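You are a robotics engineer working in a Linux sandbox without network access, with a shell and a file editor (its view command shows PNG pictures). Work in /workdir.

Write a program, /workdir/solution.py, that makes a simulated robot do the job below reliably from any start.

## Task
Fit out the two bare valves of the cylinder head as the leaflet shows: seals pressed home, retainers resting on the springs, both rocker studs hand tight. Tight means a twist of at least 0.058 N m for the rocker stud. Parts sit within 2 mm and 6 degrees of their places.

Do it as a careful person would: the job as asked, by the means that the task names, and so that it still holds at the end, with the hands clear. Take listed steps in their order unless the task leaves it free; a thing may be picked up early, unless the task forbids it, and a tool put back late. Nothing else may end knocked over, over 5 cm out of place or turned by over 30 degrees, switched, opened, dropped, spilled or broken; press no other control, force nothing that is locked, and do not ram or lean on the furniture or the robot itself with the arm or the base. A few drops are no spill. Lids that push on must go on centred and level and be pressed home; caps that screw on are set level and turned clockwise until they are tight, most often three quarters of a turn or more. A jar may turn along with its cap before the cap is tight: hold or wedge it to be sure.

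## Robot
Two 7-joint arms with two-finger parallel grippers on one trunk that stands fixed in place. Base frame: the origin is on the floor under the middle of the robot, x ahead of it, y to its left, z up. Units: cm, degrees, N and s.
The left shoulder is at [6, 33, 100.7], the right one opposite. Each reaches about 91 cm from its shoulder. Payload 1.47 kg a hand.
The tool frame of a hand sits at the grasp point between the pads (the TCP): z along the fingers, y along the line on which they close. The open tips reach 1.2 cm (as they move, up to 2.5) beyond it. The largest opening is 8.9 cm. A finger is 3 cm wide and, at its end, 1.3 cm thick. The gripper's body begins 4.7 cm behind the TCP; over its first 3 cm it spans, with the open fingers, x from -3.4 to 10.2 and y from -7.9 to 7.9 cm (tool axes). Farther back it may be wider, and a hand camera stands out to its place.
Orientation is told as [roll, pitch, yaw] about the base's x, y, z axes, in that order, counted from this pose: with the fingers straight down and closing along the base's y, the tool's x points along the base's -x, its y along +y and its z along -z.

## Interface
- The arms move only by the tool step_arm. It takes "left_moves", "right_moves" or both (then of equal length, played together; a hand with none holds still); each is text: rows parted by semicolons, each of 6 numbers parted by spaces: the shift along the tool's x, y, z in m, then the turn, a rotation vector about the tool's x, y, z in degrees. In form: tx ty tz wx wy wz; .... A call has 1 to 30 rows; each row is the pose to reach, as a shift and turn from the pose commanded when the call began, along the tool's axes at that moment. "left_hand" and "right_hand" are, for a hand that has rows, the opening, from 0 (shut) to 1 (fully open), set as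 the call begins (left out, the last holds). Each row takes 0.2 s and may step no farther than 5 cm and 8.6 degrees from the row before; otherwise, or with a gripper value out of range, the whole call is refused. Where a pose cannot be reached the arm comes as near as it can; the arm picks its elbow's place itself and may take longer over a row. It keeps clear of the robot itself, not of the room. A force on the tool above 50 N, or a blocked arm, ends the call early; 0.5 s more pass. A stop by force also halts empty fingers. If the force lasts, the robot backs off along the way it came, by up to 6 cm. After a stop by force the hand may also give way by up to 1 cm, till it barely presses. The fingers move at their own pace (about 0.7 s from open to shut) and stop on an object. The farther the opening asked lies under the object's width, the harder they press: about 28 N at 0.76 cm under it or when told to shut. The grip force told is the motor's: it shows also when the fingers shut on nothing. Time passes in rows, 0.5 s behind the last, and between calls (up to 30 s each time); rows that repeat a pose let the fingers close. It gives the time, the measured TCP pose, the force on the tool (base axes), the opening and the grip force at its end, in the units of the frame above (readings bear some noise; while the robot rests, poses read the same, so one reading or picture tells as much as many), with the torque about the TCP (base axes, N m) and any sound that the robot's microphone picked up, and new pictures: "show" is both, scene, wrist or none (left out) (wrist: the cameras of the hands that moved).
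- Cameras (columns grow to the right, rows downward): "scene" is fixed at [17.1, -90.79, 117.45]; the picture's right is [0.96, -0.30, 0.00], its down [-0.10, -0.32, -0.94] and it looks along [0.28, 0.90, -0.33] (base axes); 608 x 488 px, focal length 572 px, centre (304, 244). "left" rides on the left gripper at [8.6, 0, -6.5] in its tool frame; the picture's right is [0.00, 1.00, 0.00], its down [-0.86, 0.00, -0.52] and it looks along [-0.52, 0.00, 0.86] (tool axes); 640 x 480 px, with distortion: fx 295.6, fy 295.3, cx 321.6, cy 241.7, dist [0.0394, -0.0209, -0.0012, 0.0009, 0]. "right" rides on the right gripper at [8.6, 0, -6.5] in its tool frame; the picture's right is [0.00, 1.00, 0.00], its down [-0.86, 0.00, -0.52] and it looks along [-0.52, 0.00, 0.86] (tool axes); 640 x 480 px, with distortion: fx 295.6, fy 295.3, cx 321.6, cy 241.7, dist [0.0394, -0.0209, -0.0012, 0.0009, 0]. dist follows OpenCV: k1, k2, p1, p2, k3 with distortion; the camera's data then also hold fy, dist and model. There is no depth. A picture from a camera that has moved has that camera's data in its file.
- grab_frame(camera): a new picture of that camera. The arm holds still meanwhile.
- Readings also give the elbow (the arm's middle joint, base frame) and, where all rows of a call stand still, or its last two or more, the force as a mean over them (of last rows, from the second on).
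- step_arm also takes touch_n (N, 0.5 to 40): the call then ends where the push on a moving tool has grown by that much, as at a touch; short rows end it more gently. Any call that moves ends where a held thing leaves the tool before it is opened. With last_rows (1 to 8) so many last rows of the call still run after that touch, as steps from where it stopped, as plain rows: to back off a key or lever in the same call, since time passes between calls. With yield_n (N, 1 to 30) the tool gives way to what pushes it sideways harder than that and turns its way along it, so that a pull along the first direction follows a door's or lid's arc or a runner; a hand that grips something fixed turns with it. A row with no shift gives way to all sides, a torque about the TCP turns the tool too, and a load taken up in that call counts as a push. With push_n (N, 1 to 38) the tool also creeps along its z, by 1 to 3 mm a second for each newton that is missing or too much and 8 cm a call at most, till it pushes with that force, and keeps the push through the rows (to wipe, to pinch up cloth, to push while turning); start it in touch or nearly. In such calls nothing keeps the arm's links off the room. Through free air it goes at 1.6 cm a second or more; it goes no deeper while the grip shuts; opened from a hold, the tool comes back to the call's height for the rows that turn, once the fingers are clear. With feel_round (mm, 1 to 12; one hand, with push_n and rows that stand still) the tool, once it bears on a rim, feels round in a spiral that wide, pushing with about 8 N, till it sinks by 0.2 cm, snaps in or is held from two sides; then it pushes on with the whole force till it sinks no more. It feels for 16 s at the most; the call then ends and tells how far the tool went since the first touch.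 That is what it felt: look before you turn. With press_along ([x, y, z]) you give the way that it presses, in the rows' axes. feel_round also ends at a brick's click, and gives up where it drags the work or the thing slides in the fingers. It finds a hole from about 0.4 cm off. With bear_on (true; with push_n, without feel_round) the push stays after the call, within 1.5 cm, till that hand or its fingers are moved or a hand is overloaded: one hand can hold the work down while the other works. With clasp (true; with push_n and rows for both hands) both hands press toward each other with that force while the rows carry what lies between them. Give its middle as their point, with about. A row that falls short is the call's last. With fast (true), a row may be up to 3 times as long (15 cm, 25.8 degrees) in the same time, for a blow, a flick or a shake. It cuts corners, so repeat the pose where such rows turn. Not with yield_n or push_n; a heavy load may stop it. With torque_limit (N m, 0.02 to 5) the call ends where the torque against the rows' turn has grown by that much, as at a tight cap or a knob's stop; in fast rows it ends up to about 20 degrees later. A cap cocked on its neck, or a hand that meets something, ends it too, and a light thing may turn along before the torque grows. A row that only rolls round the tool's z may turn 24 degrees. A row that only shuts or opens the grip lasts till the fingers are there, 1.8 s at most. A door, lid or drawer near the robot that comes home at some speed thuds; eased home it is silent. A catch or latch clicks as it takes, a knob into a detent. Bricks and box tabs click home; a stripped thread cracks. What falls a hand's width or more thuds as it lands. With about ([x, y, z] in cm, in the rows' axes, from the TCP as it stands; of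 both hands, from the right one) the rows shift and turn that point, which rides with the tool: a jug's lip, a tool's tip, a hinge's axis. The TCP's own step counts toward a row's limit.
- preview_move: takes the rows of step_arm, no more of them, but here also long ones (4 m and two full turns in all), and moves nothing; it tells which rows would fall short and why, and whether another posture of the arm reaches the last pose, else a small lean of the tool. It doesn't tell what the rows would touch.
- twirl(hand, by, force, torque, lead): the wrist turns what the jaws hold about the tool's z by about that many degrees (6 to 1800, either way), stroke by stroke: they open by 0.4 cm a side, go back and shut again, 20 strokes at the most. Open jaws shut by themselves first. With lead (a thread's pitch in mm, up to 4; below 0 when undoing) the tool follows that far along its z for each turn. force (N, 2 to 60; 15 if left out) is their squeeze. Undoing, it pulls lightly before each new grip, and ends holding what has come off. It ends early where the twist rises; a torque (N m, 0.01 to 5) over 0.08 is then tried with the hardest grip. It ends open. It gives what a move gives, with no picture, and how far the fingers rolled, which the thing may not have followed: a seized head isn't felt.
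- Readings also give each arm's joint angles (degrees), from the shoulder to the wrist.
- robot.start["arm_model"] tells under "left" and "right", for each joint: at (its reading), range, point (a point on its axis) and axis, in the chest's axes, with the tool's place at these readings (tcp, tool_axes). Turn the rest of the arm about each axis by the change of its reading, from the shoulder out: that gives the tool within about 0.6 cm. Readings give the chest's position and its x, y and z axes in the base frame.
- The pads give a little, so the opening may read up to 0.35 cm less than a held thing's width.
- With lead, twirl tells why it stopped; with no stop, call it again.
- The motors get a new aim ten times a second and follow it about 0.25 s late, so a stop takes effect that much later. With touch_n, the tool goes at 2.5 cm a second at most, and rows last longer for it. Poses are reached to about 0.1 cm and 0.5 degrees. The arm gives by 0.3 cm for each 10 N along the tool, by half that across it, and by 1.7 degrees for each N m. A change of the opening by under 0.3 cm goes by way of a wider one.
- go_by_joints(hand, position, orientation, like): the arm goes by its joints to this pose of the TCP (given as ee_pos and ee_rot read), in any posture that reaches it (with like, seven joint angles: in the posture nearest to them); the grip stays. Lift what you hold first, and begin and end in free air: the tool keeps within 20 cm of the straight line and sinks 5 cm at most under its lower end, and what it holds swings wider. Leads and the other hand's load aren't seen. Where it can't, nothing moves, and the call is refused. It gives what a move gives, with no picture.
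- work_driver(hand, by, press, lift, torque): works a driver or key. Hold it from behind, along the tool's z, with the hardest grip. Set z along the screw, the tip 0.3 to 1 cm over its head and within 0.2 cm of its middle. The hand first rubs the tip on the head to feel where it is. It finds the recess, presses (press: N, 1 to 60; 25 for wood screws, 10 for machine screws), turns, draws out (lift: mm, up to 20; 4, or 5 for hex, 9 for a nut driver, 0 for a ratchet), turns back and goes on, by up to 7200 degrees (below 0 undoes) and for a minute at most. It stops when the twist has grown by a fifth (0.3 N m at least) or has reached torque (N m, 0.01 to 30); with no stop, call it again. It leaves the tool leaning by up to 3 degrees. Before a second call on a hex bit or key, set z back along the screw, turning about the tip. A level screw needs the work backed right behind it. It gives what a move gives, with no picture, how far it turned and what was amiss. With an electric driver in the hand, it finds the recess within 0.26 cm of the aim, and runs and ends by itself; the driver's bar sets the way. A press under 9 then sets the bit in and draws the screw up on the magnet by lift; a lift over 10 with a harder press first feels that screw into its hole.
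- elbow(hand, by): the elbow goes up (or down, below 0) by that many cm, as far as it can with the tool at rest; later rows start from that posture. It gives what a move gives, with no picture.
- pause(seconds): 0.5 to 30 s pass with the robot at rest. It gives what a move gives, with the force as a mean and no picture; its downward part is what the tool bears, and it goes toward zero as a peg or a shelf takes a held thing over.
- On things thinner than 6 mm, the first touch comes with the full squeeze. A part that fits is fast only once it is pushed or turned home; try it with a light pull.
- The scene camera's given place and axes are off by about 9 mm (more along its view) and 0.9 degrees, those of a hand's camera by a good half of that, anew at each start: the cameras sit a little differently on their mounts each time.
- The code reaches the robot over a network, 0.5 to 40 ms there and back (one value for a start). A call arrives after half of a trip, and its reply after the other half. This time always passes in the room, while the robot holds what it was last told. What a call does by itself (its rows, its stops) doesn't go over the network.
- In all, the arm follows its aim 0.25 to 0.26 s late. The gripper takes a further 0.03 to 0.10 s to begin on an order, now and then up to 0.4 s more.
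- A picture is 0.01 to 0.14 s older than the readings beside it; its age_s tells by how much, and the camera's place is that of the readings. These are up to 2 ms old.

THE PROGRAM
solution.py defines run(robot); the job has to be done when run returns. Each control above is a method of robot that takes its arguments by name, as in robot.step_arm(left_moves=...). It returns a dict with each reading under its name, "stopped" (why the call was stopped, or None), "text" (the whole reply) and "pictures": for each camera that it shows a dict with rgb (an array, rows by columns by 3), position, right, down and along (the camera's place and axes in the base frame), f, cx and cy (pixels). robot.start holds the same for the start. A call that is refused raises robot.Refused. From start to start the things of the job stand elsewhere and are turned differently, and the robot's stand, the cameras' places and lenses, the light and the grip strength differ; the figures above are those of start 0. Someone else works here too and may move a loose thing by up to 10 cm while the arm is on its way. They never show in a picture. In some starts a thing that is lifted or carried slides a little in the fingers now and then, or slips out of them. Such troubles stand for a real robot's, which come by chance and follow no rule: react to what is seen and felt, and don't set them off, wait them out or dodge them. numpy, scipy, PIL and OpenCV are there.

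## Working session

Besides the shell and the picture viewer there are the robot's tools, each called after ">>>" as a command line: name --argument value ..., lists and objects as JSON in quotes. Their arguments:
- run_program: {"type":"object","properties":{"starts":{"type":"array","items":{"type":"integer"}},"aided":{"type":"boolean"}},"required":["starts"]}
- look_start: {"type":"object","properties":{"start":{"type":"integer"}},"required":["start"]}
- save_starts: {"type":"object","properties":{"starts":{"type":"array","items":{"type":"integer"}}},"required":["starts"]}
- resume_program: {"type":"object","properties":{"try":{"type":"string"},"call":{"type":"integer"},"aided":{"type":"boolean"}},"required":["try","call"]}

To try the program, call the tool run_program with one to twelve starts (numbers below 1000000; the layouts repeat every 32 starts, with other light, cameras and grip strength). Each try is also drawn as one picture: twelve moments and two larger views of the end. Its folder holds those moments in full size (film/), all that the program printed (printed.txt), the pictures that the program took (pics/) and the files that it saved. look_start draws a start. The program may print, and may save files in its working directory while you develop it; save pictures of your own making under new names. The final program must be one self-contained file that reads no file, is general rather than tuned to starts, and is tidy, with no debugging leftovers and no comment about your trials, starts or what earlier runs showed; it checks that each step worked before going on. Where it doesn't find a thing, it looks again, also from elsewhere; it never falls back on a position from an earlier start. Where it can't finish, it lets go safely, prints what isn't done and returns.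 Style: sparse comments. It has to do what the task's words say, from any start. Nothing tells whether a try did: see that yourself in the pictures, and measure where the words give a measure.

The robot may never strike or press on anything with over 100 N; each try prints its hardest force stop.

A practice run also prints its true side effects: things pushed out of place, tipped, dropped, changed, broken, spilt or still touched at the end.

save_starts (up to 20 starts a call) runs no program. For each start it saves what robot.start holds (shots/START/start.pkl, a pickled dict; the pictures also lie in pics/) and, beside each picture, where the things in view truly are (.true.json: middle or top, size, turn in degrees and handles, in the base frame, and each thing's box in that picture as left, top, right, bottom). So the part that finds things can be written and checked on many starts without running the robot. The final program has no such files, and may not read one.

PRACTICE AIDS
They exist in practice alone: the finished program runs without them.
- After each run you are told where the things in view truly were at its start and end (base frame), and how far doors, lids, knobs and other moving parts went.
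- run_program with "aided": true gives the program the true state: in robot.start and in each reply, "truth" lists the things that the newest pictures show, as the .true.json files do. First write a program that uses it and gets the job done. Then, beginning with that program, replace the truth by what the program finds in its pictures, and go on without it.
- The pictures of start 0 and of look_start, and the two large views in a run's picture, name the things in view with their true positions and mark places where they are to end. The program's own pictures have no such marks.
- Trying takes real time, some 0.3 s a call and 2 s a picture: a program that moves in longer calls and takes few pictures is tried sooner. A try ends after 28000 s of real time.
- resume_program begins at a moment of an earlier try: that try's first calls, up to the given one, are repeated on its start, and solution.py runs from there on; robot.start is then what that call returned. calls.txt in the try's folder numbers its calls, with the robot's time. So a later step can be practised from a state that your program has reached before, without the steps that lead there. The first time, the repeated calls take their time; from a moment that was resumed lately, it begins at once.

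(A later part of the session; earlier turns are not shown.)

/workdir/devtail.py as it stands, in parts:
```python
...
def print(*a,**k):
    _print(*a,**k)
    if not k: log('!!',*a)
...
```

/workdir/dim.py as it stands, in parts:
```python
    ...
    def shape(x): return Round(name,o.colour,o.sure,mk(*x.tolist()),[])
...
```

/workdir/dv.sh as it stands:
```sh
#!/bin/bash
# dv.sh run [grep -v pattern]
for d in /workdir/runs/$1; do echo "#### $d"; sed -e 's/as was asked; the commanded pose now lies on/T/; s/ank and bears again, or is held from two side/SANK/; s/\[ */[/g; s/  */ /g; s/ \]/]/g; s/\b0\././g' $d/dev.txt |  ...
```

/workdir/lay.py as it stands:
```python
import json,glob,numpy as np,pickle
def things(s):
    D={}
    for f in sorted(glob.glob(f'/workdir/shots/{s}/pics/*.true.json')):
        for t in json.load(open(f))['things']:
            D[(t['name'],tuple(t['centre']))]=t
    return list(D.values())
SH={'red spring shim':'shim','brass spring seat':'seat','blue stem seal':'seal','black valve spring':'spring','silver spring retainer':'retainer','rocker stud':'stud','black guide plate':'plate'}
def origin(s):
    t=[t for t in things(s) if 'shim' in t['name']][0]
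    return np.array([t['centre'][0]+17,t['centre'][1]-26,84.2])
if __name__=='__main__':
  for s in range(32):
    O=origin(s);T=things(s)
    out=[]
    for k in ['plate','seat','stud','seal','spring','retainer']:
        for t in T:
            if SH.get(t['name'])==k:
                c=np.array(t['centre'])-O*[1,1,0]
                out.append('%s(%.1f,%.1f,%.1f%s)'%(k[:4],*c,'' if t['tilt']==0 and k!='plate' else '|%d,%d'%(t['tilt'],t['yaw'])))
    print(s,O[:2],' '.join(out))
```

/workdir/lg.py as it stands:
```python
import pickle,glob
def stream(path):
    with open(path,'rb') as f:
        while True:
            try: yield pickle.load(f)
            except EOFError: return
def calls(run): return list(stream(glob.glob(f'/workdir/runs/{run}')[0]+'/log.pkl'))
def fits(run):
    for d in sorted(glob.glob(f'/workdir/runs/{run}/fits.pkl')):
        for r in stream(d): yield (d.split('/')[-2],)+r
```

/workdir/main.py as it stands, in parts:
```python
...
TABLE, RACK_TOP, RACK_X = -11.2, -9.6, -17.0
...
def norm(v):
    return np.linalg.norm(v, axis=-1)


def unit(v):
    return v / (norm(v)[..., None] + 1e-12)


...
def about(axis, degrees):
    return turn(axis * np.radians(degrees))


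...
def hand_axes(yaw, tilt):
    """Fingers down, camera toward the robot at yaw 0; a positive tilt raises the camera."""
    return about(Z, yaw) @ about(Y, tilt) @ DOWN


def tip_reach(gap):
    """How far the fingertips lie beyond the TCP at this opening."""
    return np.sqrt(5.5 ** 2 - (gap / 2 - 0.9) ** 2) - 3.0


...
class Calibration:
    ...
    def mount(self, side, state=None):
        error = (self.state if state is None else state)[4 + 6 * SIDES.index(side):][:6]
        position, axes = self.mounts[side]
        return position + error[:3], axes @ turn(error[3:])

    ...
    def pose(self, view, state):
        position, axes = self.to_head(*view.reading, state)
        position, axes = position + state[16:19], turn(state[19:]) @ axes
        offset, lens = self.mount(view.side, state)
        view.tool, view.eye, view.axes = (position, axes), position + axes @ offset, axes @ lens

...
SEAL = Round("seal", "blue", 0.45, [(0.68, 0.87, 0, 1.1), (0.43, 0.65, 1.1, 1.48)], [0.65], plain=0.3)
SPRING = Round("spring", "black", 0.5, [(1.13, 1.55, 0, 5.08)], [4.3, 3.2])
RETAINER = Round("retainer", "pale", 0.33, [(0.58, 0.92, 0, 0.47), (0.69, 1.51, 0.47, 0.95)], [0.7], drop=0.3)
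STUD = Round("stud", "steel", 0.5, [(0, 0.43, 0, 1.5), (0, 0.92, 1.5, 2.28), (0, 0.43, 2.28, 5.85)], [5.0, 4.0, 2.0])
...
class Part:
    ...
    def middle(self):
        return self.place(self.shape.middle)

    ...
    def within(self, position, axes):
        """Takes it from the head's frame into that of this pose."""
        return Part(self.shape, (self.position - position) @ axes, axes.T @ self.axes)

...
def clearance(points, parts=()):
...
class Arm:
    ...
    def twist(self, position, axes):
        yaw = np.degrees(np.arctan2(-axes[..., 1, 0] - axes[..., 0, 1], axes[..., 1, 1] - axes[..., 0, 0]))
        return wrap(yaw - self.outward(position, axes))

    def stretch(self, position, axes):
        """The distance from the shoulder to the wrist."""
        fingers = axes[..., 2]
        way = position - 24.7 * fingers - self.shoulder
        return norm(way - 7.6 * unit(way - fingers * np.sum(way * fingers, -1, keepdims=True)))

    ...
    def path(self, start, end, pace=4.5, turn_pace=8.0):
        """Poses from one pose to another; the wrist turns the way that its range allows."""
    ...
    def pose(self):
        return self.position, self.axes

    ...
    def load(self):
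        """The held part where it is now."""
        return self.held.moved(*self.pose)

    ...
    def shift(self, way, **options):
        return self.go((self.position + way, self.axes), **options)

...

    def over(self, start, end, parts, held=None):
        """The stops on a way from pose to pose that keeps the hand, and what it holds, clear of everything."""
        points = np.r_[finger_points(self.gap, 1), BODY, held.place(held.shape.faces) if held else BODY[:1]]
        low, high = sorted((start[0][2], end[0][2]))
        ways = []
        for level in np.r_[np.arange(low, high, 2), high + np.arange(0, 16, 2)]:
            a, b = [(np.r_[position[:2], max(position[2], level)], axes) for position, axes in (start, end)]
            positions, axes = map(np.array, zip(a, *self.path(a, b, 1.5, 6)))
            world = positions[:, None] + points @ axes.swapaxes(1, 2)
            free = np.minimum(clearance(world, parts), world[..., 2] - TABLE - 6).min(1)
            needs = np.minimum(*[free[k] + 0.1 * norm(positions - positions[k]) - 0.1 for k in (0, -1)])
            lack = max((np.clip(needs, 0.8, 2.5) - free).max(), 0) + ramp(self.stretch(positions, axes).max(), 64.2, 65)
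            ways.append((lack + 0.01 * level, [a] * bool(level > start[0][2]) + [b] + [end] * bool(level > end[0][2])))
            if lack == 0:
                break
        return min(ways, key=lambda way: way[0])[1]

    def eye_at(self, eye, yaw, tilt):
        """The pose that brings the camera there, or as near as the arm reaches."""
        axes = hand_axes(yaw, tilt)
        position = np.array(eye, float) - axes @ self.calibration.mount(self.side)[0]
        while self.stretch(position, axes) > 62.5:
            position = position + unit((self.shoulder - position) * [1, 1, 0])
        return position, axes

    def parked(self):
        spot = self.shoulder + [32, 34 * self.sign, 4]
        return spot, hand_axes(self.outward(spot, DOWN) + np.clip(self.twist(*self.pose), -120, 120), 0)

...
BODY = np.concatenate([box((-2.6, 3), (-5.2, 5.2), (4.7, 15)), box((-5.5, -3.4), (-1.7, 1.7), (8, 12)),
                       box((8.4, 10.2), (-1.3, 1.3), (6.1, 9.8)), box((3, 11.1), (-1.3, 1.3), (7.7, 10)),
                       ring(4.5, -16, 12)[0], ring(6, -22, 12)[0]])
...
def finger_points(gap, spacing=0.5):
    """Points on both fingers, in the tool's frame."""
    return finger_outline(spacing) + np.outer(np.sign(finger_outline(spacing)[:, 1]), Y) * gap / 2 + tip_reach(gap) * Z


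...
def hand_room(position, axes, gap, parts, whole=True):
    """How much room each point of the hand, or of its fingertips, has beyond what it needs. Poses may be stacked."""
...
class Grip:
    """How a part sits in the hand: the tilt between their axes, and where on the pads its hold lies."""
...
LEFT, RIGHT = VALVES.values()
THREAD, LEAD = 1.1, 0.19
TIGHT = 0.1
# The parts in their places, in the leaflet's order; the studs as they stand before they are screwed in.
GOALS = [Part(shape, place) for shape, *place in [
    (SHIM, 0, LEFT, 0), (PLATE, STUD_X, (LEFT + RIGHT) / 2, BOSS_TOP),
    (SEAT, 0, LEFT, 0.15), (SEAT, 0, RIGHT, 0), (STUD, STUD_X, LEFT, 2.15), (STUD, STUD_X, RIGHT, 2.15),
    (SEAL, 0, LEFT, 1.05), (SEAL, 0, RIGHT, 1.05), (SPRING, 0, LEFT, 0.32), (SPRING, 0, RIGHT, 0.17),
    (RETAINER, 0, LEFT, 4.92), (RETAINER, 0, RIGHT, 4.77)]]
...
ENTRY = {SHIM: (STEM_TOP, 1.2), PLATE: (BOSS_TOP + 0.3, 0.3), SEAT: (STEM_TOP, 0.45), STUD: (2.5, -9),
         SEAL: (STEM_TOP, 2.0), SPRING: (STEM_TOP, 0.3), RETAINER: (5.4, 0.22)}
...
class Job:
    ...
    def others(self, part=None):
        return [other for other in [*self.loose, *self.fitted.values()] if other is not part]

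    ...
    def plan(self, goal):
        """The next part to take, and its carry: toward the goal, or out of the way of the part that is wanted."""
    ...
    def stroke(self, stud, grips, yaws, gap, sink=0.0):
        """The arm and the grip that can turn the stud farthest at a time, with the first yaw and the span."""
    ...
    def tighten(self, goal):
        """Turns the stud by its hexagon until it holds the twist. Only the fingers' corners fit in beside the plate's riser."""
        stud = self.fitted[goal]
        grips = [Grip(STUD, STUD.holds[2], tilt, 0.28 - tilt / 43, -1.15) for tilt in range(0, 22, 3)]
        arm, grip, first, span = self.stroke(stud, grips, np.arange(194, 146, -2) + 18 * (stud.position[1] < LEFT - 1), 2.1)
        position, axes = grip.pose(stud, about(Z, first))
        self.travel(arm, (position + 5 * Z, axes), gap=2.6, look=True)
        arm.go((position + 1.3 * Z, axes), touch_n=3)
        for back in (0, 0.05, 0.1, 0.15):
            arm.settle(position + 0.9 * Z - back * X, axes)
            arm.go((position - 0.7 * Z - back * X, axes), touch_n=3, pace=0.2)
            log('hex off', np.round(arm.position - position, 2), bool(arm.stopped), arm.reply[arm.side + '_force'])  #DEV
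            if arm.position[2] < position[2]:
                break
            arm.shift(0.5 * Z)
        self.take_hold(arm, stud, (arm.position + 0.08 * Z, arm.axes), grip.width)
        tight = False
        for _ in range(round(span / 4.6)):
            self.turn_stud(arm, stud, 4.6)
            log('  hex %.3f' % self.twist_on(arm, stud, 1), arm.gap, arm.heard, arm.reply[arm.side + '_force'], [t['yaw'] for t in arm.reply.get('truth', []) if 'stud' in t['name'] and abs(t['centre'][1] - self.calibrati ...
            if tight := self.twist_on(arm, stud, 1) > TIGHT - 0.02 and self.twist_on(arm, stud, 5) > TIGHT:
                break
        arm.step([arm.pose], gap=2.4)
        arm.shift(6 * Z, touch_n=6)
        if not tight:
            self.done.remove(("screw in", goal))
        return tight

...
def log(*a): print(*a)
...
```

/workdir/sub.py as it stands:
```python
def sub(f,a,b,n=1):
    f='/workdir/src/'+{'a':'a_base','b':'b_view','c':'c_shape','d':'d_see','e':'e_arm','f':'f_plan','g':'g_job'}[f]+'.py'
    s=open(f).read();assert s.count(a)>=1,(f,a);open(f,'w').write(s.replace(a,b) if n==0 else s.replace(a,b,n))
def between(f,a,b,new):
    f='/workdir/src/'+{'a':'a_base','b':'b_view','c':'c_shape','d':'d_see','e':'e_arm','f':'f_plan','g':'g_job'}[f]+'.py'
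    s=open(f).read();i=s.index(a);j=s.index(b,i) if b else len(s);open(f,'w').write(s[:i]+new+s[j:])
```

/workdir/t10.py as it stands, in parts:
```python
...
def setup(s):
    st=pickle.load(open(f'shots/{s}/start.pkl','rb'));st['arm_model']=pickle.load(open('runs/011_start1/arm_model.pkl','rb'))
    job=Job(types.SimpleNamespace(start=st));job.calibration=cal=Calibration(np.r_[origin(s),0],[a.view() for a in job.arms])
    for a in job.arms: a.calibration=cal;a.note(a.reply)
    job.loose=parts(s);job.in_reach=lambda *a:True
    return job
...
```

```bash
cd /workdir; cat x1.py; cat x3.py; cat > t11.py <<'EOF'
from t10 import *
import main
for s in map(int,sys.argv[1:]):
    job=setup(s)
    job.loose=[p for p in job.loose if p.shape in (SEAL,SPRING,RETAINER)]
    for g in GOALS[:6]: job.fitted[g]=Part(g.shape,g.position-1.1*Z*(g.shape is STUD))
    for goal in GOALS[4:6]:
        stud=job.fitted[goal]
        grips = [Grip(STUD, STUD.holds[2], tilt, 0.28 - tilt / 43, -1.15) for tilt in range(0, 22, 3)]
        try: job.stroke(stud, grips, np.arange(194, 146, -2) + 18 * (stud.position[1] < LEFT - 1), 2.1)
        except Trouble as e: print(s,e)
        if s==1:
          yaws=np.arange(230,130,-4)
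          print(yaws)
          for g in grips[::2]:
            p,a=g.pose(stud,np.array([about(Z,y) for y in yaws]))
            print(g.tilt,np.round(hand_room(p,a,2.1,job.others(stud)).min(1),2).tolist())
EOF
python3 -c "import build;build.load()"; python3 t11.py 1 10 14 16 18 19 25 27 30 4
```

```text
DEV['hexn']=4
STEPS[:]=[STEPS[k] for k in (1,4,6,8)]

DEV['skip']=7.5
STEPS[:]=[s for s in STEPS if s[0]=='fit']
stroke [('left', 9, 182, 34)]
[230 226 222 218 214 210 206 202 198 194 190 186 182 178 174 170 166 162
 158 154 150 146 142 138 134]
0 [-0.12, -0.14, -0.07, -0.13, -0.14, -0.26, -0.26, -0.26, -0.26, -0.26, -0.26, -0.26, -0.26, -0.24, 0.08, 0.24, 0.24, 0.24, 0.24, 0.24, 0.22, 0.17, 0.09, -0.0, -0.0]
6 [-0.23, -0.18, -0.05, -0.12, -0.36, -0.36, -0.24, -0.27, -0.27, -0.25, -0.17, -0.17, -0.14, 0.17, 0.29, 0.31, 0.31, 0.31, 0.31, 0.23, 0.23, 0.16, 0.08, -0.01, 0.01]
12 [-0.44, -0.15, -0.34, -0.37, -0.43, -0.27, -0.31, -0.31, -0.13, -0.13, -0.13, -0.03, 0.28, 0.29, 0.31, 0.34, 0.37, 0.39, 0.36, 0.12, -0.02, 0.05, 0.09, 0.0, -0.01]
18 [-0.29, -0.45, -0.55, -0.22, -0.39, -0.41, -0.28, -0.13, -0.13, -0.13, 0.08, 0.3, 0.3, 0.31, 0.33, 0.36, 0.31, 0.3, 0.3, 0.13, -0.1, -0.28, -0.15, 0.04, -0.04]
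stroke [('left', 9, 212, 34)]
[230 226 222 218 214 210 206 202 198 194 190 186 182 178 174 170 166 162
 158 154 150 146 142 138 134]
0 [0.02, -0.0, -0.0, 0.09, 0.17, 0.22, 0.24, 0.24, 0.24, 0.24, 0.24, 0.08, -0.24, -0.26, -0.26, -0.26, -0.26, -0.26, -0.26, -0.26, -0.26, -0.14, -0.13, -0.07, -0.14]
6 [0.03, 0.01, -0.01, 0.08, 0.16, 0.23, 0.24, 0.31, 0.31, 0.31, 0.31, 0.29, 0.17, -0.14, -0.17, -0.17, -0.25, -0.27, -0.27, -0.24, -0.36, -0.36, -0.12, -0.05, -0.18]
12 [0.01, -0.01, 0.0, 0.09, 0.05, -0.01, 0.12, 0.36, 0.39, 0.37, 0.34, 0.31, 0.29, 0.28, -0.03, -0.13, -0.13, -0.13, -0.31, -0.31, -0.27, -0.43, -0.37, -0.34, -0.15]
18 [-0.07, -0.04, 0.04, -0.15, -0.26, -0.1, 0.13, 0.3, 0.3, 0.31, 0.36, 0.33, 0.31, 0.3, 0.3, 0.08, -0.13, -0.13, -0.13, -0.28, -0.41, -0.39, -0.22, -0.55, -0.45]
stroke [('right', 18, 190, 36)]
stroke [('right', 9, 212, 34)]
stroke [('left', 18, 190, 36)]
stroke [('right', 9, 212, 34)]
stroke [('left', 18, 190, 36)]
stroke [('right', 9, 212, 34)]
stroke [('left', 9, 182, 34)]
stroke [('right', 18, 206, 36)]
stroke [('left', 18, 190, 36)]
stroke [('right', 9, 212, 34)]
stroke [('right', 18, 190, 36)]
stroke [('right', 9, 212, 34)]
stroke [('left', 9, 182, 34)]
stroke [('left', 18, 206, 36)]
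stroke [('left', 9, 182, 34)]
stroke [('right', 18, 206, 36)]
stroke [('left', 9, 182, 34)]
stroke [('left', 9, 212, 34)]
```

```bash
cd /workdir; cat j8.py; python3 j8.py 023_start116:201:207; python3 - <<'EOF'
import pickle
f=open('runs/023_start116/log.pkl','rb')
while True:
    n,name,kw,o=pickle.load(f)
    if n==204: print(kw, o['text'][:600]);break
EOF
./dv.sh 023_start159 | grep -B3 -A1 "out of reach" | head -20
```

```text
import sys
from lg import *
import numpy as np
for spec in sys.argv[1:]:
    r,a,b=spec.split(':')
    print(r)
    for n,name,kw,o in calls(r):
        if int(a)<=n<=int(b):
            side='left' if 'left_moves' in kw or kw.get('hand')=='left' else 'right'
            rows=kw.get(side+'_moves','').split(';')
            f=lambda v,k=1:' '.join(('%.'+str(k)+'f')%x for x in v)
            if name=='preview_move': print(n,'preview',o['text'][:140]); continue
            last=np.array(rows[-1].split(),float)*[100,100,100,1,1,1] if rows[0] else []
            print(n,side[0],len(rows),'>',f(last),{k:v for k,v in kw.items() if 'moves' not in k and k not in('show','press_along')} or '','|',f(o[side+'_ee_pos'],2),'|',f(o[side+'_ee_rot'],0),'| j',f(o[side+'_joint angles'],0),'| F',f(o[side+'_force']),'g',o[side+'_finger_gap'],str(o.get('stopped') or '')[11:75],o.get('heard') or '')
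023_start116
201 r 1 > 0.0 0.0 0.0 0.0 0.0 0.0 {'right_hand': 0.21348314606741572} | 69.61 -0.63 91.85 | -0 18 135 | j 40 54 -18 48 -3 74 76 | F -0.4 0.1 0.1 g 1.93  
202 r 8 > 1.1 0.3 0.3 44.6 -0.5 -138.0 {'fast': True} | 70.11 -1.93 91.83 | -0 18 -80 | j 11 57 23 44 -2 77 -76 | F -0.5 -0.5 0.7 g 1.93  
203 r 3 > 1.5 -0.0 -4.8 0.0 0.0 0.0  | 69.99 -1.89 96.84 | -0 18 -80 | j 15 62 22 25 -3 90 -75 | F -0.1 -0.4 -0.4 g 1.93  
204 r 4 > -4.0 -0.5 -0.9 0.9 -11.5 -4.8 {'right_hand': 0.21348314606741572} | 69.98 -1.89 96.82 | -0 18 -80 | j 15 62 22 25 -3 90 -75 | F 1.0 0.5 -0.4 g 1.93  
205 r 1 > 0.0 0.0 0.0 0.0 0.0 0.0 {'right_hand': 0.2730337078651685} | 69.98 -1.89 96.83 | -0 18 -80 | j 15 62 22 25 -3 90 -75 | F -0.3 0.1 -0.5 g 2.44  
206 r 1 > 0.0 -0.0 -0.1 0.0 0.0 0.0 {'touch_n': 8} | 69.98 -1.89 96.83 | -0 18 -80 | j 15 62 22 25 -3 90 -75 | F -0.2 0.2 -0.1 g 2.44  
207 r 8 > -1.3 -26.7 7.3 -2.9 -5.5 9.8 {'right_hand': 1.0} | 43.70 -5.78 89.26 | 0 12 -90 | j 5 1 27 131 15 42 -68 | F -0.2 0.4 -0.3 g 8.9  
{'right_moves': '0.00603 -0.00005 -0.01907 0.00000 0.00000 0.00000;-0.01333 -0.00262 -0.02518 0.30864 -5.77541 -2.40239;-0.03269 -0.00519 -0.03129 0.85972 -11.53785 -4.79289;-0.03988 -0.00513 -0.00854 0.85972 -11.53785 -4.79289', 'right_hand': 0.21348314606741572} t: 399.0
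left_ee_pos: [38.26, 66.98, 105.01]
left_ee_rot: [0.0, 0.1, -71.5]
left_force: [1.1, 0.0, 0.3]
left_torque: [0.03, 0.0, -0.01]
left_finger_gap: 4.53
left_finger_force: 0.0
left_joint angles: [35.5, -12.1, -75.3, 105.7, -12.2, 77.6, 71.6]
left_elbow: [5.09, 40.01, 129.36]
right_ee_pos: [69.98, -1.89, 96.82]
right_ee_rot: [-0.2, 17.5, -80.0]
right_force: [1.0, 0.5, -0.4]
right_torque: [-0.01, 0.02, -0.02]
right_finger_gap: 1.93
right_finger_force: 0.0
right_joint angles: [14.9, 62.2, 22.4, 25.4, -2.7, 89.8, -75.2]
right_elbow: [32.43, -23.9, 110.32]
right hand out of reach, approached a
 48 144 pick guide plate h4 s0.82 d [-.03 .01 .] at [-17.07 -22.41 -8.46] l0.6 ERR [-.04 -.05 -.05] l0
 50 150 pick off [.03 -.02 .04] False
 51 151 grip 6.59/6.52 26.5 [1.0, -.1, .0]
 53 154 !! the left arm was held up: out of reach
 56 159 held guide plate h0 s0.64 d [-.03 .02 .07] at [-24.45 8.13 -9.11] l0.4 ERR [-.05 .03 -.11] l1
```

```bash
cd /workdir; python3 j8.py 023_start159:46:55; python3 - <<'EOF'
import pickle
f=open('runs/023_start159/log.pkl','rb')
while True:
    n,name,kw,o=pickle.load(f)
    if n==53: print(kw, o['text'][-400:]);break
EOF
```

```text
023_start159
46 preview every row is in reach
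47 l 21 > -58.6 -67.4 18.6 -6.1 2.8 107.0 {'left_hand': 0.8786516853932583} | 35.01 -22.49 86.20 | 1 6 -150 | j 41 40 32 84 -29 63 110 | F -0.3 0.2 -0.9 g 7.83  
48 l 3 > -4.7 7.2 1.5 -0.2 0.6 10.4 {'left_hand': 0.8786516853932583} | 34.45 -31.12 84.18 | -0 7 -160 | j 55 60 29 50 -32 76 99 | F -0.2 1.0 0.4 g 7.83  
49 l 2 > -0.4 -0.0 4.7 -0.1 -0.1 0.2 {'touch_n': 3} | 34.69 -30.97 79.51 | 0 7 -161 | j 55 63 27 53 -33 70 100 | F 0.1 -0.1 0.3 g 7.83  
50 l 5 > -0.1 0.0 1.2 0.0 -0.1 -0.0 {'touch_n': 3} | 34.61 -30.98 78.29 | 0 6 -161 | j 54 63 27 54 -33 68 100 | F 0.1 -0.5 0.8 g 7.83  
51 l 1 > 0.0 0.0 0.0 0.0 0.0 0.0 {'left_hand': 0.0} | 34.57 -30.97 78.37 | 0 6 -161 | j 54 63 27 54 -33 68 100 | F 1.0 -0.1 0.0 g 6.59  
52 l 3 > 0.7 0.0 -5.9 0.2 0.3 0.1  | 34.66 -30.85 84.15 | 0 7 -161 | j 56 60 27 51 -31 75 98 | F -0.7 1.5 -0.9 g 6.59  
53 l 12 > 30.4 -18.8 -5.2 -2.3 -1.1 19.0  | 34.65 -30.78 94.73 | 0 7 -161 | j 64 64 20 23 -25 95 90 | F 0.9 -1.1 -0.8 g 6.59  
54 l 1 > 0.2 0.0 -1.4 0.0 0.0 -0.0 {'touch_n': 8} | 34.56 -30.74 95.27 | -0 7 -161 | j 64 63 18 24 -23 95 90 | F 0.3 -0.5 -1.5 g 6.59  
55 l 9 > 1.0 -30.3 16.1 -2.4 -1.1 18.9  | 27.31 -1.19 79.58 | 0 5 -180 | j 33 5 26 145 -15 28 72 | F 0.7 0.3 -0.7 g 6.59  
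{'left_moves': '0.00504 0.00000 -0.04223 0.00000 0.00000 -0.00000;0.01007 0.00000 -0.08446 0.00000 0.00000 0.00000;0.01511 0.00000 -0.12669 0.00000 0.00000 0.00000;0.05178 -0.02353 -0.12231 -0.26473 -0.18097 2.38097;0.08845 -0.04705 -0.11794 -0.53702 -0.35097 4.76191;0.12512 -0.07058 -0.11357 -0.81665 -0.50983 7.14277;0.16179 -0.09411 -0.10920 -1.10337 -0.65737 9.52352;0.19847 -0.11764 -0.10482 -1.39694 -0.79342 11.90412;0.23514 -0.14116 -0.10045 -1.69710 -0.91781 14.28454;0.27181 -0.16469 -0.09608 -2.00363 -1.03036 16.66473;0.30848 -0.18822 -0.09170 -2.31626 -1.13091 19.04467;0.30375 -0.18822 -0.05199 -2.31626 -1.13091 19.04467'} _rot: [-0.2, -0.2, 127.7]
right_force: [-0.5, -0.3, 0.5]
right_torque: [0.01, 0.01, 0.0]
right_finger_gap: 4.59
right_finger_force: 0.0
right_joint angles: [18.2, -5.8, -62.2, 106.7, -5.2, 76.3, 9.6]
right_elbow: [6.74, -37.67, 130.45]
left joints allow a turn about the tool's z of: [270.0, -90.0]
chest position: [-0.13, 0.05, 100.71]
chest axes: [[1.0, 0.0, 0.0], [0.0, 1.0, 0.0], [0.0, 0.0, 1.0]]
```

```bash
cd /workdir; cat x2.py; ./dv.sh '021_*' | grep -E "^####|!!|DROP|drop|TRUE|survey" | cut -c1-220 | head -70
```

```text
def deck_views(job,tag):
    vs=[]
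    arm=job.active
    for y,yaw in ((-3,165),(14,195)):
        try: vs.append(job.travel(arm,arm.eye_at((3,y,21),yaw,31),gap=8.9,look=True))
        except Trouble as t: print(t)
    truth={ (t['name'],tuple(t['centre'])):t for t in arm.reply.get('truth',[])}
    with open('deck.pkl','ab') as f: pickle.dump((tag,[v.__dict__ for v in vs],list(truth.values()),DEV.get('origin')),f)
    log('deck',[v.holes for v in vs])
def drops(robot):
    job=Job(robot);job.locate();job.survey();job.feel_height()
    rng=np.random.default_rng(int(abs(job.calibration.state[0]*1000)))
    for arm in sorted(job.arms,key=lambda a:a is not job.active):
        job.use(arm);deck_views(job,'ref')
    for k in (0,1,2,4,6,8,10,3,5,7,9,11):
        goal=GOALS[k]
        try:
            part,carry=job.plan(goal);arm=carry.arm
            job.pick(part,carry)
            axes=carry.grip.pose(goal if carry.target.final else carry.target.part,carry.place.spin)[1]
            hover=Part(goal.shape,np.r_[goal.position[:2],ENTRY[goal.shape][0]+1.1])
            if not carry.target.final: hover=Part(goal.shape,np.array([-20,5,0.]),carry.target.part.axes)
            pos,axes=hand_pose(arm.held,axes,hover)
            stops=arm.over(arm.pose,(pos+2.5*Z,axes),job.others(),arm.held)+[(pos,axes)]
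            poses=[p for a,b in zip([arm.pose]+stops,stops) for p in arm.path(a,b)]
            n=int(rng.integers(1,len(poses)))
            if n>0: arm.go(*poses[:n])
            at=arm.load.middle;arm.held=None
            arm.step(poses[n:n+3],gap=arm.gap+0.6)
            log('DROP',label(goal),n,len(poses),np.round(at,1),arm.reply.get('heard'))
            arm.shift(4*Z)
            deck_views(job,label(goal))
            j=arm.reply[arm.side+'_joint angles']
            if abs(j[2])>45:
                p=arm.position;arm.note(robot.elbow(hand=arm.side,by=20));log('elbow',j[:3],arm.reply[arm.side+'_joint angles'][:3],np.round(arm.position-p,2))
        except Trouble as t:
            print(t)
            job.clear()
    job.survey()
    for arm in sorted(job.arms,key=lambda a:a is not job.active):
        job.use(arm);deck_views(job,'end')
    job.park()
DEV['main']=drops
#### /workdir/runs/021_start2
 14 38 survey [4, 4, 15, 16, 4, 3, 2, 3, 17, 13, 4, 1] [60.44 -4.03 84.28] shim1.44 seal1.05 seal0.88 seat1.18 seat1.17 late0.92 ring0.86 ring0.83 stud0.83 stud0.72 iner0
 32 93 DROP shim 2 9 [-16.6 26. 5.6] thud
 43 114 DROP guide plate 5 13 [-11.1 -14.8 10.2] thud, thud
 56 132 DROP left seat 5 8 [-5.6 12.5 5.9] None
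 69 158 DROP left stud 1 9 [-12.8 10.3 2.] thud
 82 180 DROP left seal 10 14 [-5.6 7.6 6.4] None
 89 199 !! the fingers met something on their way to the spring
100 216 DROP left retainer 2 10 [-15.1 -7.5 2.5] thud
111 236 DROP right seat 2 8 [-14.2 11.6 .8] thud
123 272 DROP right stud 12 16 [1.1 1.3 11.] None
131 293 !! the fingers met something on their way to the seal
143 312 DROP right spring 8 10 [-3.2 .9 9.9] None
155 333 DROP right retainer 2 8 [-14.2 -3.5 1.5] thud
172 374 survey [1, 1, 10, 10, 2, 2, 4, 2, 11, 12, 4, 2] [60.44 -4.01 84.29] shim1.30 seal0.87 seal0.51 seat0.97 late0.83 ring0.78 stud0.81 iner0.99 seat1.04 iner0.45
#### /workdir/runs/021_start22
 14 37 survey [3, 3, 15, 14, 3, 4, 1, 3, 13, 16, 2, 3] [50.42 1.03 84.15] shim1.43 seal1.05 seal0.98 seat1.19 seat1.10 late0.90 ring0.84 ring0.84 stud0.85 stud0.83 iner0.
 31 93 DROP shim 2 9 [-16.9 26. 3.2] thud, thud, thud, thud
 45 123 DROP guide plate 8 14 [-4.7 -7.1 10.3] thud
 57 146 DROP left seat 4 7 [-6.8 11.5 6.1] thud
 70 177 DROP left stud 12 16 [.3 .7 10.8] None
 82 210 !! the right arm was held up: out of reach
 96 232 DROP left spring 3 8 [-14.4 4.3 4.7] thud
120 261 DROP left retainer 4 10 [-12.4 -6.2 4.7] thud
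132 281 DROP right seat 2 8 [-14.1 18.4 2.9] thud
145 305 DROP right stud 13 22 [-6.5 7. 11.2] None
156 330 !! the fingers missed the seal
161 341 !! the spring is not where it was
165 347 !! a spring is not where it was
180 384 survey [2, 2, 12, 12, 2, 1, 4, 2, 14, 16, 4, 3] [50.39 1.03 84.24] seal1.03 seal0.91 seat1.07 seat0.97 ring0.71 stud0.77 iner0.99 iner0.51
#### /workdir/runs/021_start4
 14 39 survey [4, 4, 16, 16, 4, 5, 3, 2, 17, 13, 3, 3] [65.44 -4.01 84.19] shim1.44 seal1.05 seal1.04 seat1.20 seat1.15 late0.91 ring0.93 ring0.89 stud0.80 stud0.80 iner0
 34 103 DROP shim 4 15 [-14.4 23. 4.7] None
 48 127 DROP guide plate 2 14 [-17. -24. 6.4] thud
 62 154 DROP left seat 9 16 [-7.6 9. 5.8] None
 75 184 !! the right arm was held up: out of reach
 92 215 DROP left seal 7 14 [-10.7 -1.6 4.5] thud, thud
100 231 !! the fingers met something on their way to the spring
112 250 DROP left retainer 6 7 [-.1 8.3 9.1] None
125 274 DROP right seat 5 14 [-11.1 15.2 4.2] thud
137 293 DROP right stud 2 13 [-21.4 -17.4 6.4] thud, thud
150 315 DROP right seal 2 9 [-20.1 15.1 -.7] thud
162 335 DROP right spring 5 10 [-6.2 -3.4 7.8] thud
175 353 DROP right retainer 1 8 [-17. -9.7 1.4] thud
191 391 survey [4, 2, 14, 15, 4, 3, 1, 3, 11, 12, 2, 2] [65.44 -4.01 84.19] shim1.37 seal0.50 seal0.47 seat1.02 seat0.94 late0.89 ring0.90 stud0.89 stud0.52 iner0.37 iner
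```

```bash
cd /workdir; cat > ed.py <<'EOF'
from sub import *
between('e','    def over(self','    def eye_at','''    def pulled_in(self, positions, axes, limit):
        """The positions, drawn toward the shoulder where the arm would have to stretch beyond the limit."""
        for _ in range(4):
            excess = np.maximum(self.stretch(positions, axes) - limit, 0)
            positions = positions + unit((self.shoulder - positions) * [1, 1, 0]) * excess[..., None]
        return positions

    def over(self, start, end, parts, held=None):
        """The stops on a low way from pose to pose that keeps the hand, and what it holds, clear of everything."""
        points = np.r_[finger_points(self.gap, 1), BODY, held.place(held.shape.faces) if held else BODY[:1]]
        direct, axes = map(np.array, zip(start, *self.path(start, end, 2.2, 8)))
        grid = self.pulled_in(direct + np.arange(0, 25, 1.5)[:, None, None] * Z, axes, 63.4)
        grid[0, [0, -1]] = start[0], end[0]
        free = np.array([np.minimum(clearance(world, parts), world[..., 2] - TABLE - 5).min(1)
                         for world in (row[:, None] + points @ axes.swapaxes(1, 2) for row in grid)])
        needs = np.minimum(*[free[0, k] + 0.15 * norm(grid - direct[k]) - 0.1 for k in (0, -1)])
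        tight = free < np.clip(needs, 0.6, 2.5)
        levels = np.minimum(np.logical_or.accumulate(tight[::-1]).sum(0), len(grid) - 1)
        corners = [0]
        while (k := corners[-1]) < len(levels) - 1:
            slopes = (levels[k + 1:] - levels[k]) / np.arange(1, len(levels) - k)
            corners.append(len(levels) - 1 - slopes[::-1].argmax())
        return [(grid[levels[k], k], axes[k]) for k in corners if levels[k]] + [end]

''')
between('e','        position = np.array(eye, float) - axes @','    def parked','''        return self.pulled_in(eye - axes @ self.calibration.mount(self.side)[0], axes, 62.5), axes

''')
sub('g','''            if arm.position[2] < position[2]:
                break
            arm.shift(0.5 * Z)
''','''            if arm.position[2] < position[2]:
                break
''')
sub('g','TIGHT = 0.1','TIGHT = 0.085')
EOF
python3 ed.py; python3 -c "import build;build.load()"; cat > t12.py <<'EOF'
from t10 import *
import main
main.log=lambda *a:None;main.describe=lambda c:''
for s in map(int,sys.argv[1:]):
    job=setup(s)
    for goal in [GOALS[k] for k in (0,1,4,8)]:
        p,c=job.plan(goal);arm=c.arm;g=c.grip
        pick,place=g.pose(c.part,c.pick.spin),g.pose(c.target.part,c.place.spin)
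        after=(pick[0]+c.pick.laden[-1],pick[1]);above=(place[0]+(ENTRY[goal.shape][0]+3.6-goal.position[2])*Z,place[1])
        arm.gap=g.width;t=time.time()
        st=arm.over(after,above,job.others(p),c.part.within(*pick))
        print(s,goal.shape.name,'%.2fs'%(time.time()-t),np.round(after[0],1),*[(np.round(a,1).tolist(),round(float(arm.stretch(a,b)),1)) for a,b in st])
        st=arm.over(arm.parked(),after,job.others())
        print('    from park',*[np.round(a,1).tolist() for a,b in st])
EOF
python3 t12.py 1 10 31; python3 - <<'EOF'
import pickle,glob,numpy as np
for r in sorted(glob.glob('/workdir/runs/021_*/deck.pkl')):
    f=open(r,'rb');L=[]
    try:
        while True: L.append(pickle.load(f))
    except EOFError: pass
    tag,v,T,o=L[-1]
    print(r,tag)
    for t in T:
        if any(k in t['name'] for k in ('shim','plate','seat','stud','seal','spring','retainer')): print('  ',t['name'][-12:],np.round(np.array(t['centre'])-o,1),t['tilt'])
EOF
```

```text
1 shim 0.02s [-17.1  25.8  -0.5] ([-5.4, 13.5, 10.3], 60.0) ([-4.1, 12.2, 11.2], 60.2) ([-0.2, 8.1, 10.8], 60.0)
    from park [-17.1, 25.8, -0.5]
1 guide plate 0.03s [-16.  -23.2   0.1] ([-9.5, -14.7, 5.6], 47.2) ([-5.6, -9.7, 8.6], 46.9) ([3.4, 2.2, 12.1], 48.2) ([4.7, 3.9, 11.1], 48.1) ([5.9, 5.6, 8.6], 47.6)
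    from park [-16.0, -23.2, 0.1]
1 stud 0.02s [-13.1  11.6   1.7] ([-7.8, 10.5, 9.6], 37.2) ([-2.5, 9.4, 14.5], 44.2) ([-0.7, 9.0, 15.6], 46.3) ([1.1, 8.7, 15.3], 47.7) ([4.6, 8.0, 13.0], 49.8)
    from park [-13.1, 11.6, 1.7]
1 spring 0.03s [-25.7 -12.5   0.7] ([0.0, 8.0, 14.7], 46.8)
    from park [-25.7, -12.5, 0.7]
10 shim 0.02s [-17.1  25.8  -0.5] ([-6.7, 14.7, 9.5], 59.4) ([-5.4, 13.4, 10.3], 60.1) ([-1.5, 9.2, 11.4], 62.0) ([-0.2, 7.8, 10.8], 62.4)
    from park [-17.1, 25.8, -0.5]
10 guide plate 0.03s [-15.3 -23.2   0.4] ([-8.9, -14.7, 5.9], 42.3) ([-5.0, -9.7, 8.9], 47.4) ([4.0, 2.2, 12.4], 59.7) ([5.3, 3.9, 11.4], 61.1) ([6.6, 5.6, 8.9], 62.3)
    from park [-15.3, -23.2, 0.4]
10 stud 0.04s [-22.3 -18.4   1.6] ([-1.8, 1.9, 14.9], 55.9) ([-0.3, 3.4, 15.6], 57.6) ([4.0, 7.8, 12.9], 61.3)
    from park [-22.3, -18.4, 1.6]
10 spring 0.03s [-23.8  -9.9   0.6] ([-0.1, 7.9, 14.7], 63.6)
    from park [-23.8, -9.9, 0.6]
31 shim 0.02s [-16.9  26.   -0.7] ([-10.4, 19.0, 6.8], 49.8) ([-3.8, 12.0, 11.3], 50.8) ([0.0, 8.0, 10.8], 50.9)
    from park [-16.9, 26.0, -0.7]
31 guide plate 0.02s [-15.8 -22.   -0. ] ([-10.7, -15.5, 5.0], 59.6) ([-5.6, -9.0, 8.5], 57.6) ([3.4, 2.3, 12.1], 56.1) ([4.7, 4.0, 11.1], 55.7) ([5.9, 5.6, 8.6], 54.9)
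    from park [-15.8, -22.0, -0.0]
31 stud 0.03s [-23.3  -2.5   1.7] ([-1.0, 5.9, 15.3], 54.3) ([4.6, 8.0, 13.0], 56.3)
    from park [-23.3, -2.5, 1.7]
31 spring 0.03s [-23.9 -11.7   0.6] ([0.0, 8.0, 14.7], 53.5)
    from park [-23.9, -11.7, 0.6]
/workdir/runs/021_start2/deck.pkl end
    spring seat [-2.2 11.4  0.4] 180
   valve spring [-11.6   2.2  -8.7] 0
   ing retainer [-10.7  -3.3 -10.7] 180
    spring seat [ -8.3  10.2 -10.8] 180
   valve spring [1.4 1.5 2.5] 113
   ing retainer [ -8.5   2.4 -10.3] 40
    spring shim [-11.7  20.3 -11.1] 180
    guide plate [-20.5  -5.2 -10.1] 14
   ue stem seal [-5.1  7.4  1.8] 0
   rocker stud [-11.7  15.5 -10.4] 96
   ue stem seal [-10.1  15.4 -10.5] 0
   rocker stud [-2.3  0.2  0.8] 96
   tem seal box [  2.   51.5 -10.3] 0
/workdir/runs/021_start22/deck.pkl end
    spring seat [-10.8  19.3 -10.8] 180
   valve spring [-12.4 -17.3  -9.7] 90
   ing retainer [-17.   -4.9  -8.4] 0
    spring seat [-10.4  14.5 -10.8] 0
   valve spring [  8.7 -13.  -82.6] 90
   ing retainer [ -9.3  -5.8 -10.7] 180
    spring shim [-46.2  29.8 -84.1] 0
    guide plate [-3.7 -6.4  1.4] 19
   ue stem seal [-24.1  -7.9 -10.5] 0
   rocker stud [-24.9   5.9 -10.4] 96
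   ue stem seal [ -7.6  29.6 -10.5] 0
   rocker stud [-0.6 -0.7  0.8] 96
/workdir/runs/021_start4/deck.pkl end
    spring seat [ -9.3  14.  -10.8] 180
   valve spring [-26.3   8.7  -8.7] 0
   ing retainer [ 2.3 11.9  0.5] 0
    spring seat [-11.9   8.4 -10.8] 180
   valve spring [-40.1 -21.8 -81.7] 180
   ing retainer [ -7.4 -13.2 -10.5] 173
    spring shim [-11.3  25.5 -11.1] 180
    guide plate [-11.  -15.  -10.6] 0
   ue stem seal [-21.6   1.3 -83.3] 90
   rocker stud [-101.7  -44.6  -83.4] 96
   ue stem seal [-36.7  32.3 -83.3] 90
   rocker stud [-24.1   0.   -8.3] 0
```

```bash
cd /workdir; cat > t13.py <<'EOF'
from t10 import *
import main
cases={5:((-9.07,0.59,-10.46),(0,0,1)),15:((-7.8,7.54,-10.1),(.88,0,.47)),26:((-7.9,2.1,-10.3),(.94,.34,0))}
for s,(c,a) in cases.items():
    job=setup(s)
    P=[p for p in job.loose if p.shape is SEAL and p.middle[0]>-9.5][0]
    print(s,np.round(P.middle,2),np.round(P.axes[:,2],2),[ (p.shape.name,np.round(p.middle,1).tolist()) for p in job.loose if p.shape in (SEAL,SPRING,RETAINER) and p is not P])
    others=[p for p in job.loose if p.shape in (SEAL,SPRING,RETAINER) and p is not P]
    gap=1.74+.6
    pts=np.r_[finger_points(gap,.25),BODY]
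    band=P.place(np.outer(np.linspace(0.03,1.07,12),Z))
    for base in (180,0):
      for yaw in (-20,-10,0,10,20):
        row=[]
        for tilt in (18,22,26,30,34,38,45):
            axes=hand_axes(base+yaw,tilt if base else -tilt)
            sh,de=np.meshgrid(np.arange(-2,2.01,.05),np.arange(-.9,.6,.05))
            tip=P.middle+sh.reshape(-1,1)*axes[:,0]+de.reshape(-1,1)*axes[:,2]
            pos=tip-axes[:,2]*tip_reach(1.74)
            ok=clearance(pos[:,None]+pts@axes.T,others).min(1)>0
            b=(band[None]-tip[:,None])@axes
            inside=np.minimum(1.5-abs(b[...,0]),-b[...,2]).max(1)
            row.append(round(float(inside[ok].max()),2) if ok.any() else None)
        print('  ',base+yaw,row,[int(arm.twist(P.middle,axes)) for arm in job.arms])
EOF
python3 t13.py
```

```text
5 [ -9.07   0.59 -10.43] [-0.  0.  1.] [('seal', [-23.2, -0.1, -10.4]), ('spring', [-10.1, 27.2, -8.7]), ('spring', [-25.3, -15.4, -9.6]), ('retainer', [-17.0, -4.9, -8.5]), ('retainer', [-17.0, -9.5, -8.4])]
   160 [None, -0.34, -0.15, -0.21, -0.18, -0.29, -0.37] [15, -77]
   170 [None, -0.29, 0.1, 0.09, 0.12, 0.01, -0.07] [29, -66]
   180 [0.36, -0.19, 0.2, 0.34, 0.32, 0.26, 0.23] [43, -54]
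   190 [None, -0.29, 0.1, 0.09, 0.12, 0.01, -0.07] [56, -42]
   200 [None, -0.34, -0.15, -0.21, -0.18, -0.29, -0.37] [68, -29]
   -20 [-0.3, -0.09, -0.15, -0.21, -0.18, -0.29, -0.42] [-164, 102]
   -10 [0.15, 0.11, 0.1, 0.09, 0.12, 0.01, -0.12] [-150, 113]
   0 [0.36, 0.31, 0.35, 0.34, 0.32, 0.26, -0.37] [-136, 125]
   10 [0.15, 0.11, 0.1, 0.09, 0.12, 0.01, None] [-123, 137]
   20 [-0.31, -0.09, -0.15, -0.21, -0.18, -0.29, -0.42] [-111, 150]
15 [ -7.8    7.54 -10.1 ] [ 0.88 -0.01  0.47] [('seal', [-25.8, 19.9, -10.4]), ('spring', [-26.0, -14.0, -8.7]), ('spring', [-12.3, -15.5, -8.7]), ('retainer', [-16.8, -2.8, -9.0]), ('retainer', [-17.0, -9.5, -8.4])]
   160 [None, None, -0.5, -0.49, -0.5, -0.6, -0.72] [28, -75]
   170 [None, -0.66, -0.34, -0.18, -0.23, -0.33, -0.45] [41, -64]
   180 [0.18, 0.17, -0.09, 0.02, -0.03, -0.08, -0.19] [54, -52]
   190 [None, -0.76, -0.45, -0.53, -0.53, -0.43, -0.45] [66, -39]
   200 [None, None, None, None, None, None, None] [77, -25]
   -20 [None, None, -0.39, -0.49, -0.5, -0.6, None] [-151, 104]
   -10 [-0.08, -0.06, -0.14, -0.18, -0.23, -0.33, -0.5] [-138, 115]
   0 [0.18, 0.17, 0.11, 0.02, -0.03, -0.08, -0.24] [-125, 127]
   10 [None, -0.71, -0.45, -0.53, -0.53, -0.43, -0.5] [-113, 140]
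   20 [None, None, None, None, None, None, None] [-102, 154]
26 [ -7.9    2.1  -10.27] [0.94 0.34 0.  ] [('spring', [-23.6, 12.8, -8.7]), ('retainer', [-16.9, -3.2, -8.8]), ('spring', [-10.4, 28.4, -8.7]), ('retainer', [-17.0, -9.5, -8.4]), ('seal', [-21.7, 3.3, -10.5])]
   160 [None, None, -0.36, -0.43, -0.4, -0.47, None] [32, -61]
   170 [None, None, -0.28, -0.24, -0.21, -0.27, -0.37] [44, -49]
   180 [0.06, -0.65, -0.16, -0.07, -0.08, -0.09, -0.23] [56, -35]
   190 [None, None, -0.24, -0.3, -0.31, -0.22, -0.36] [68, -21]
   200 [None, None, None, None, None, None, None] [79, -6]
   -20 [None, None, -0.36, -0.43, -0.4, -0.47, None] [-147, 118]
   -10 [None, -0.12, -0.18, -0.24, -0.21, -0.32, None] [-135, 130]
   0 [0.06, -0.0, -0.06, -0.07, -0.08, -0.14, None] [-123, 144]
   10 [None, None, -0.24, -0.3, -0.31, -0.22, -0.41] [-111, 158]
   20 [None, None, None, None, None, None, None] [-100, 173]
```

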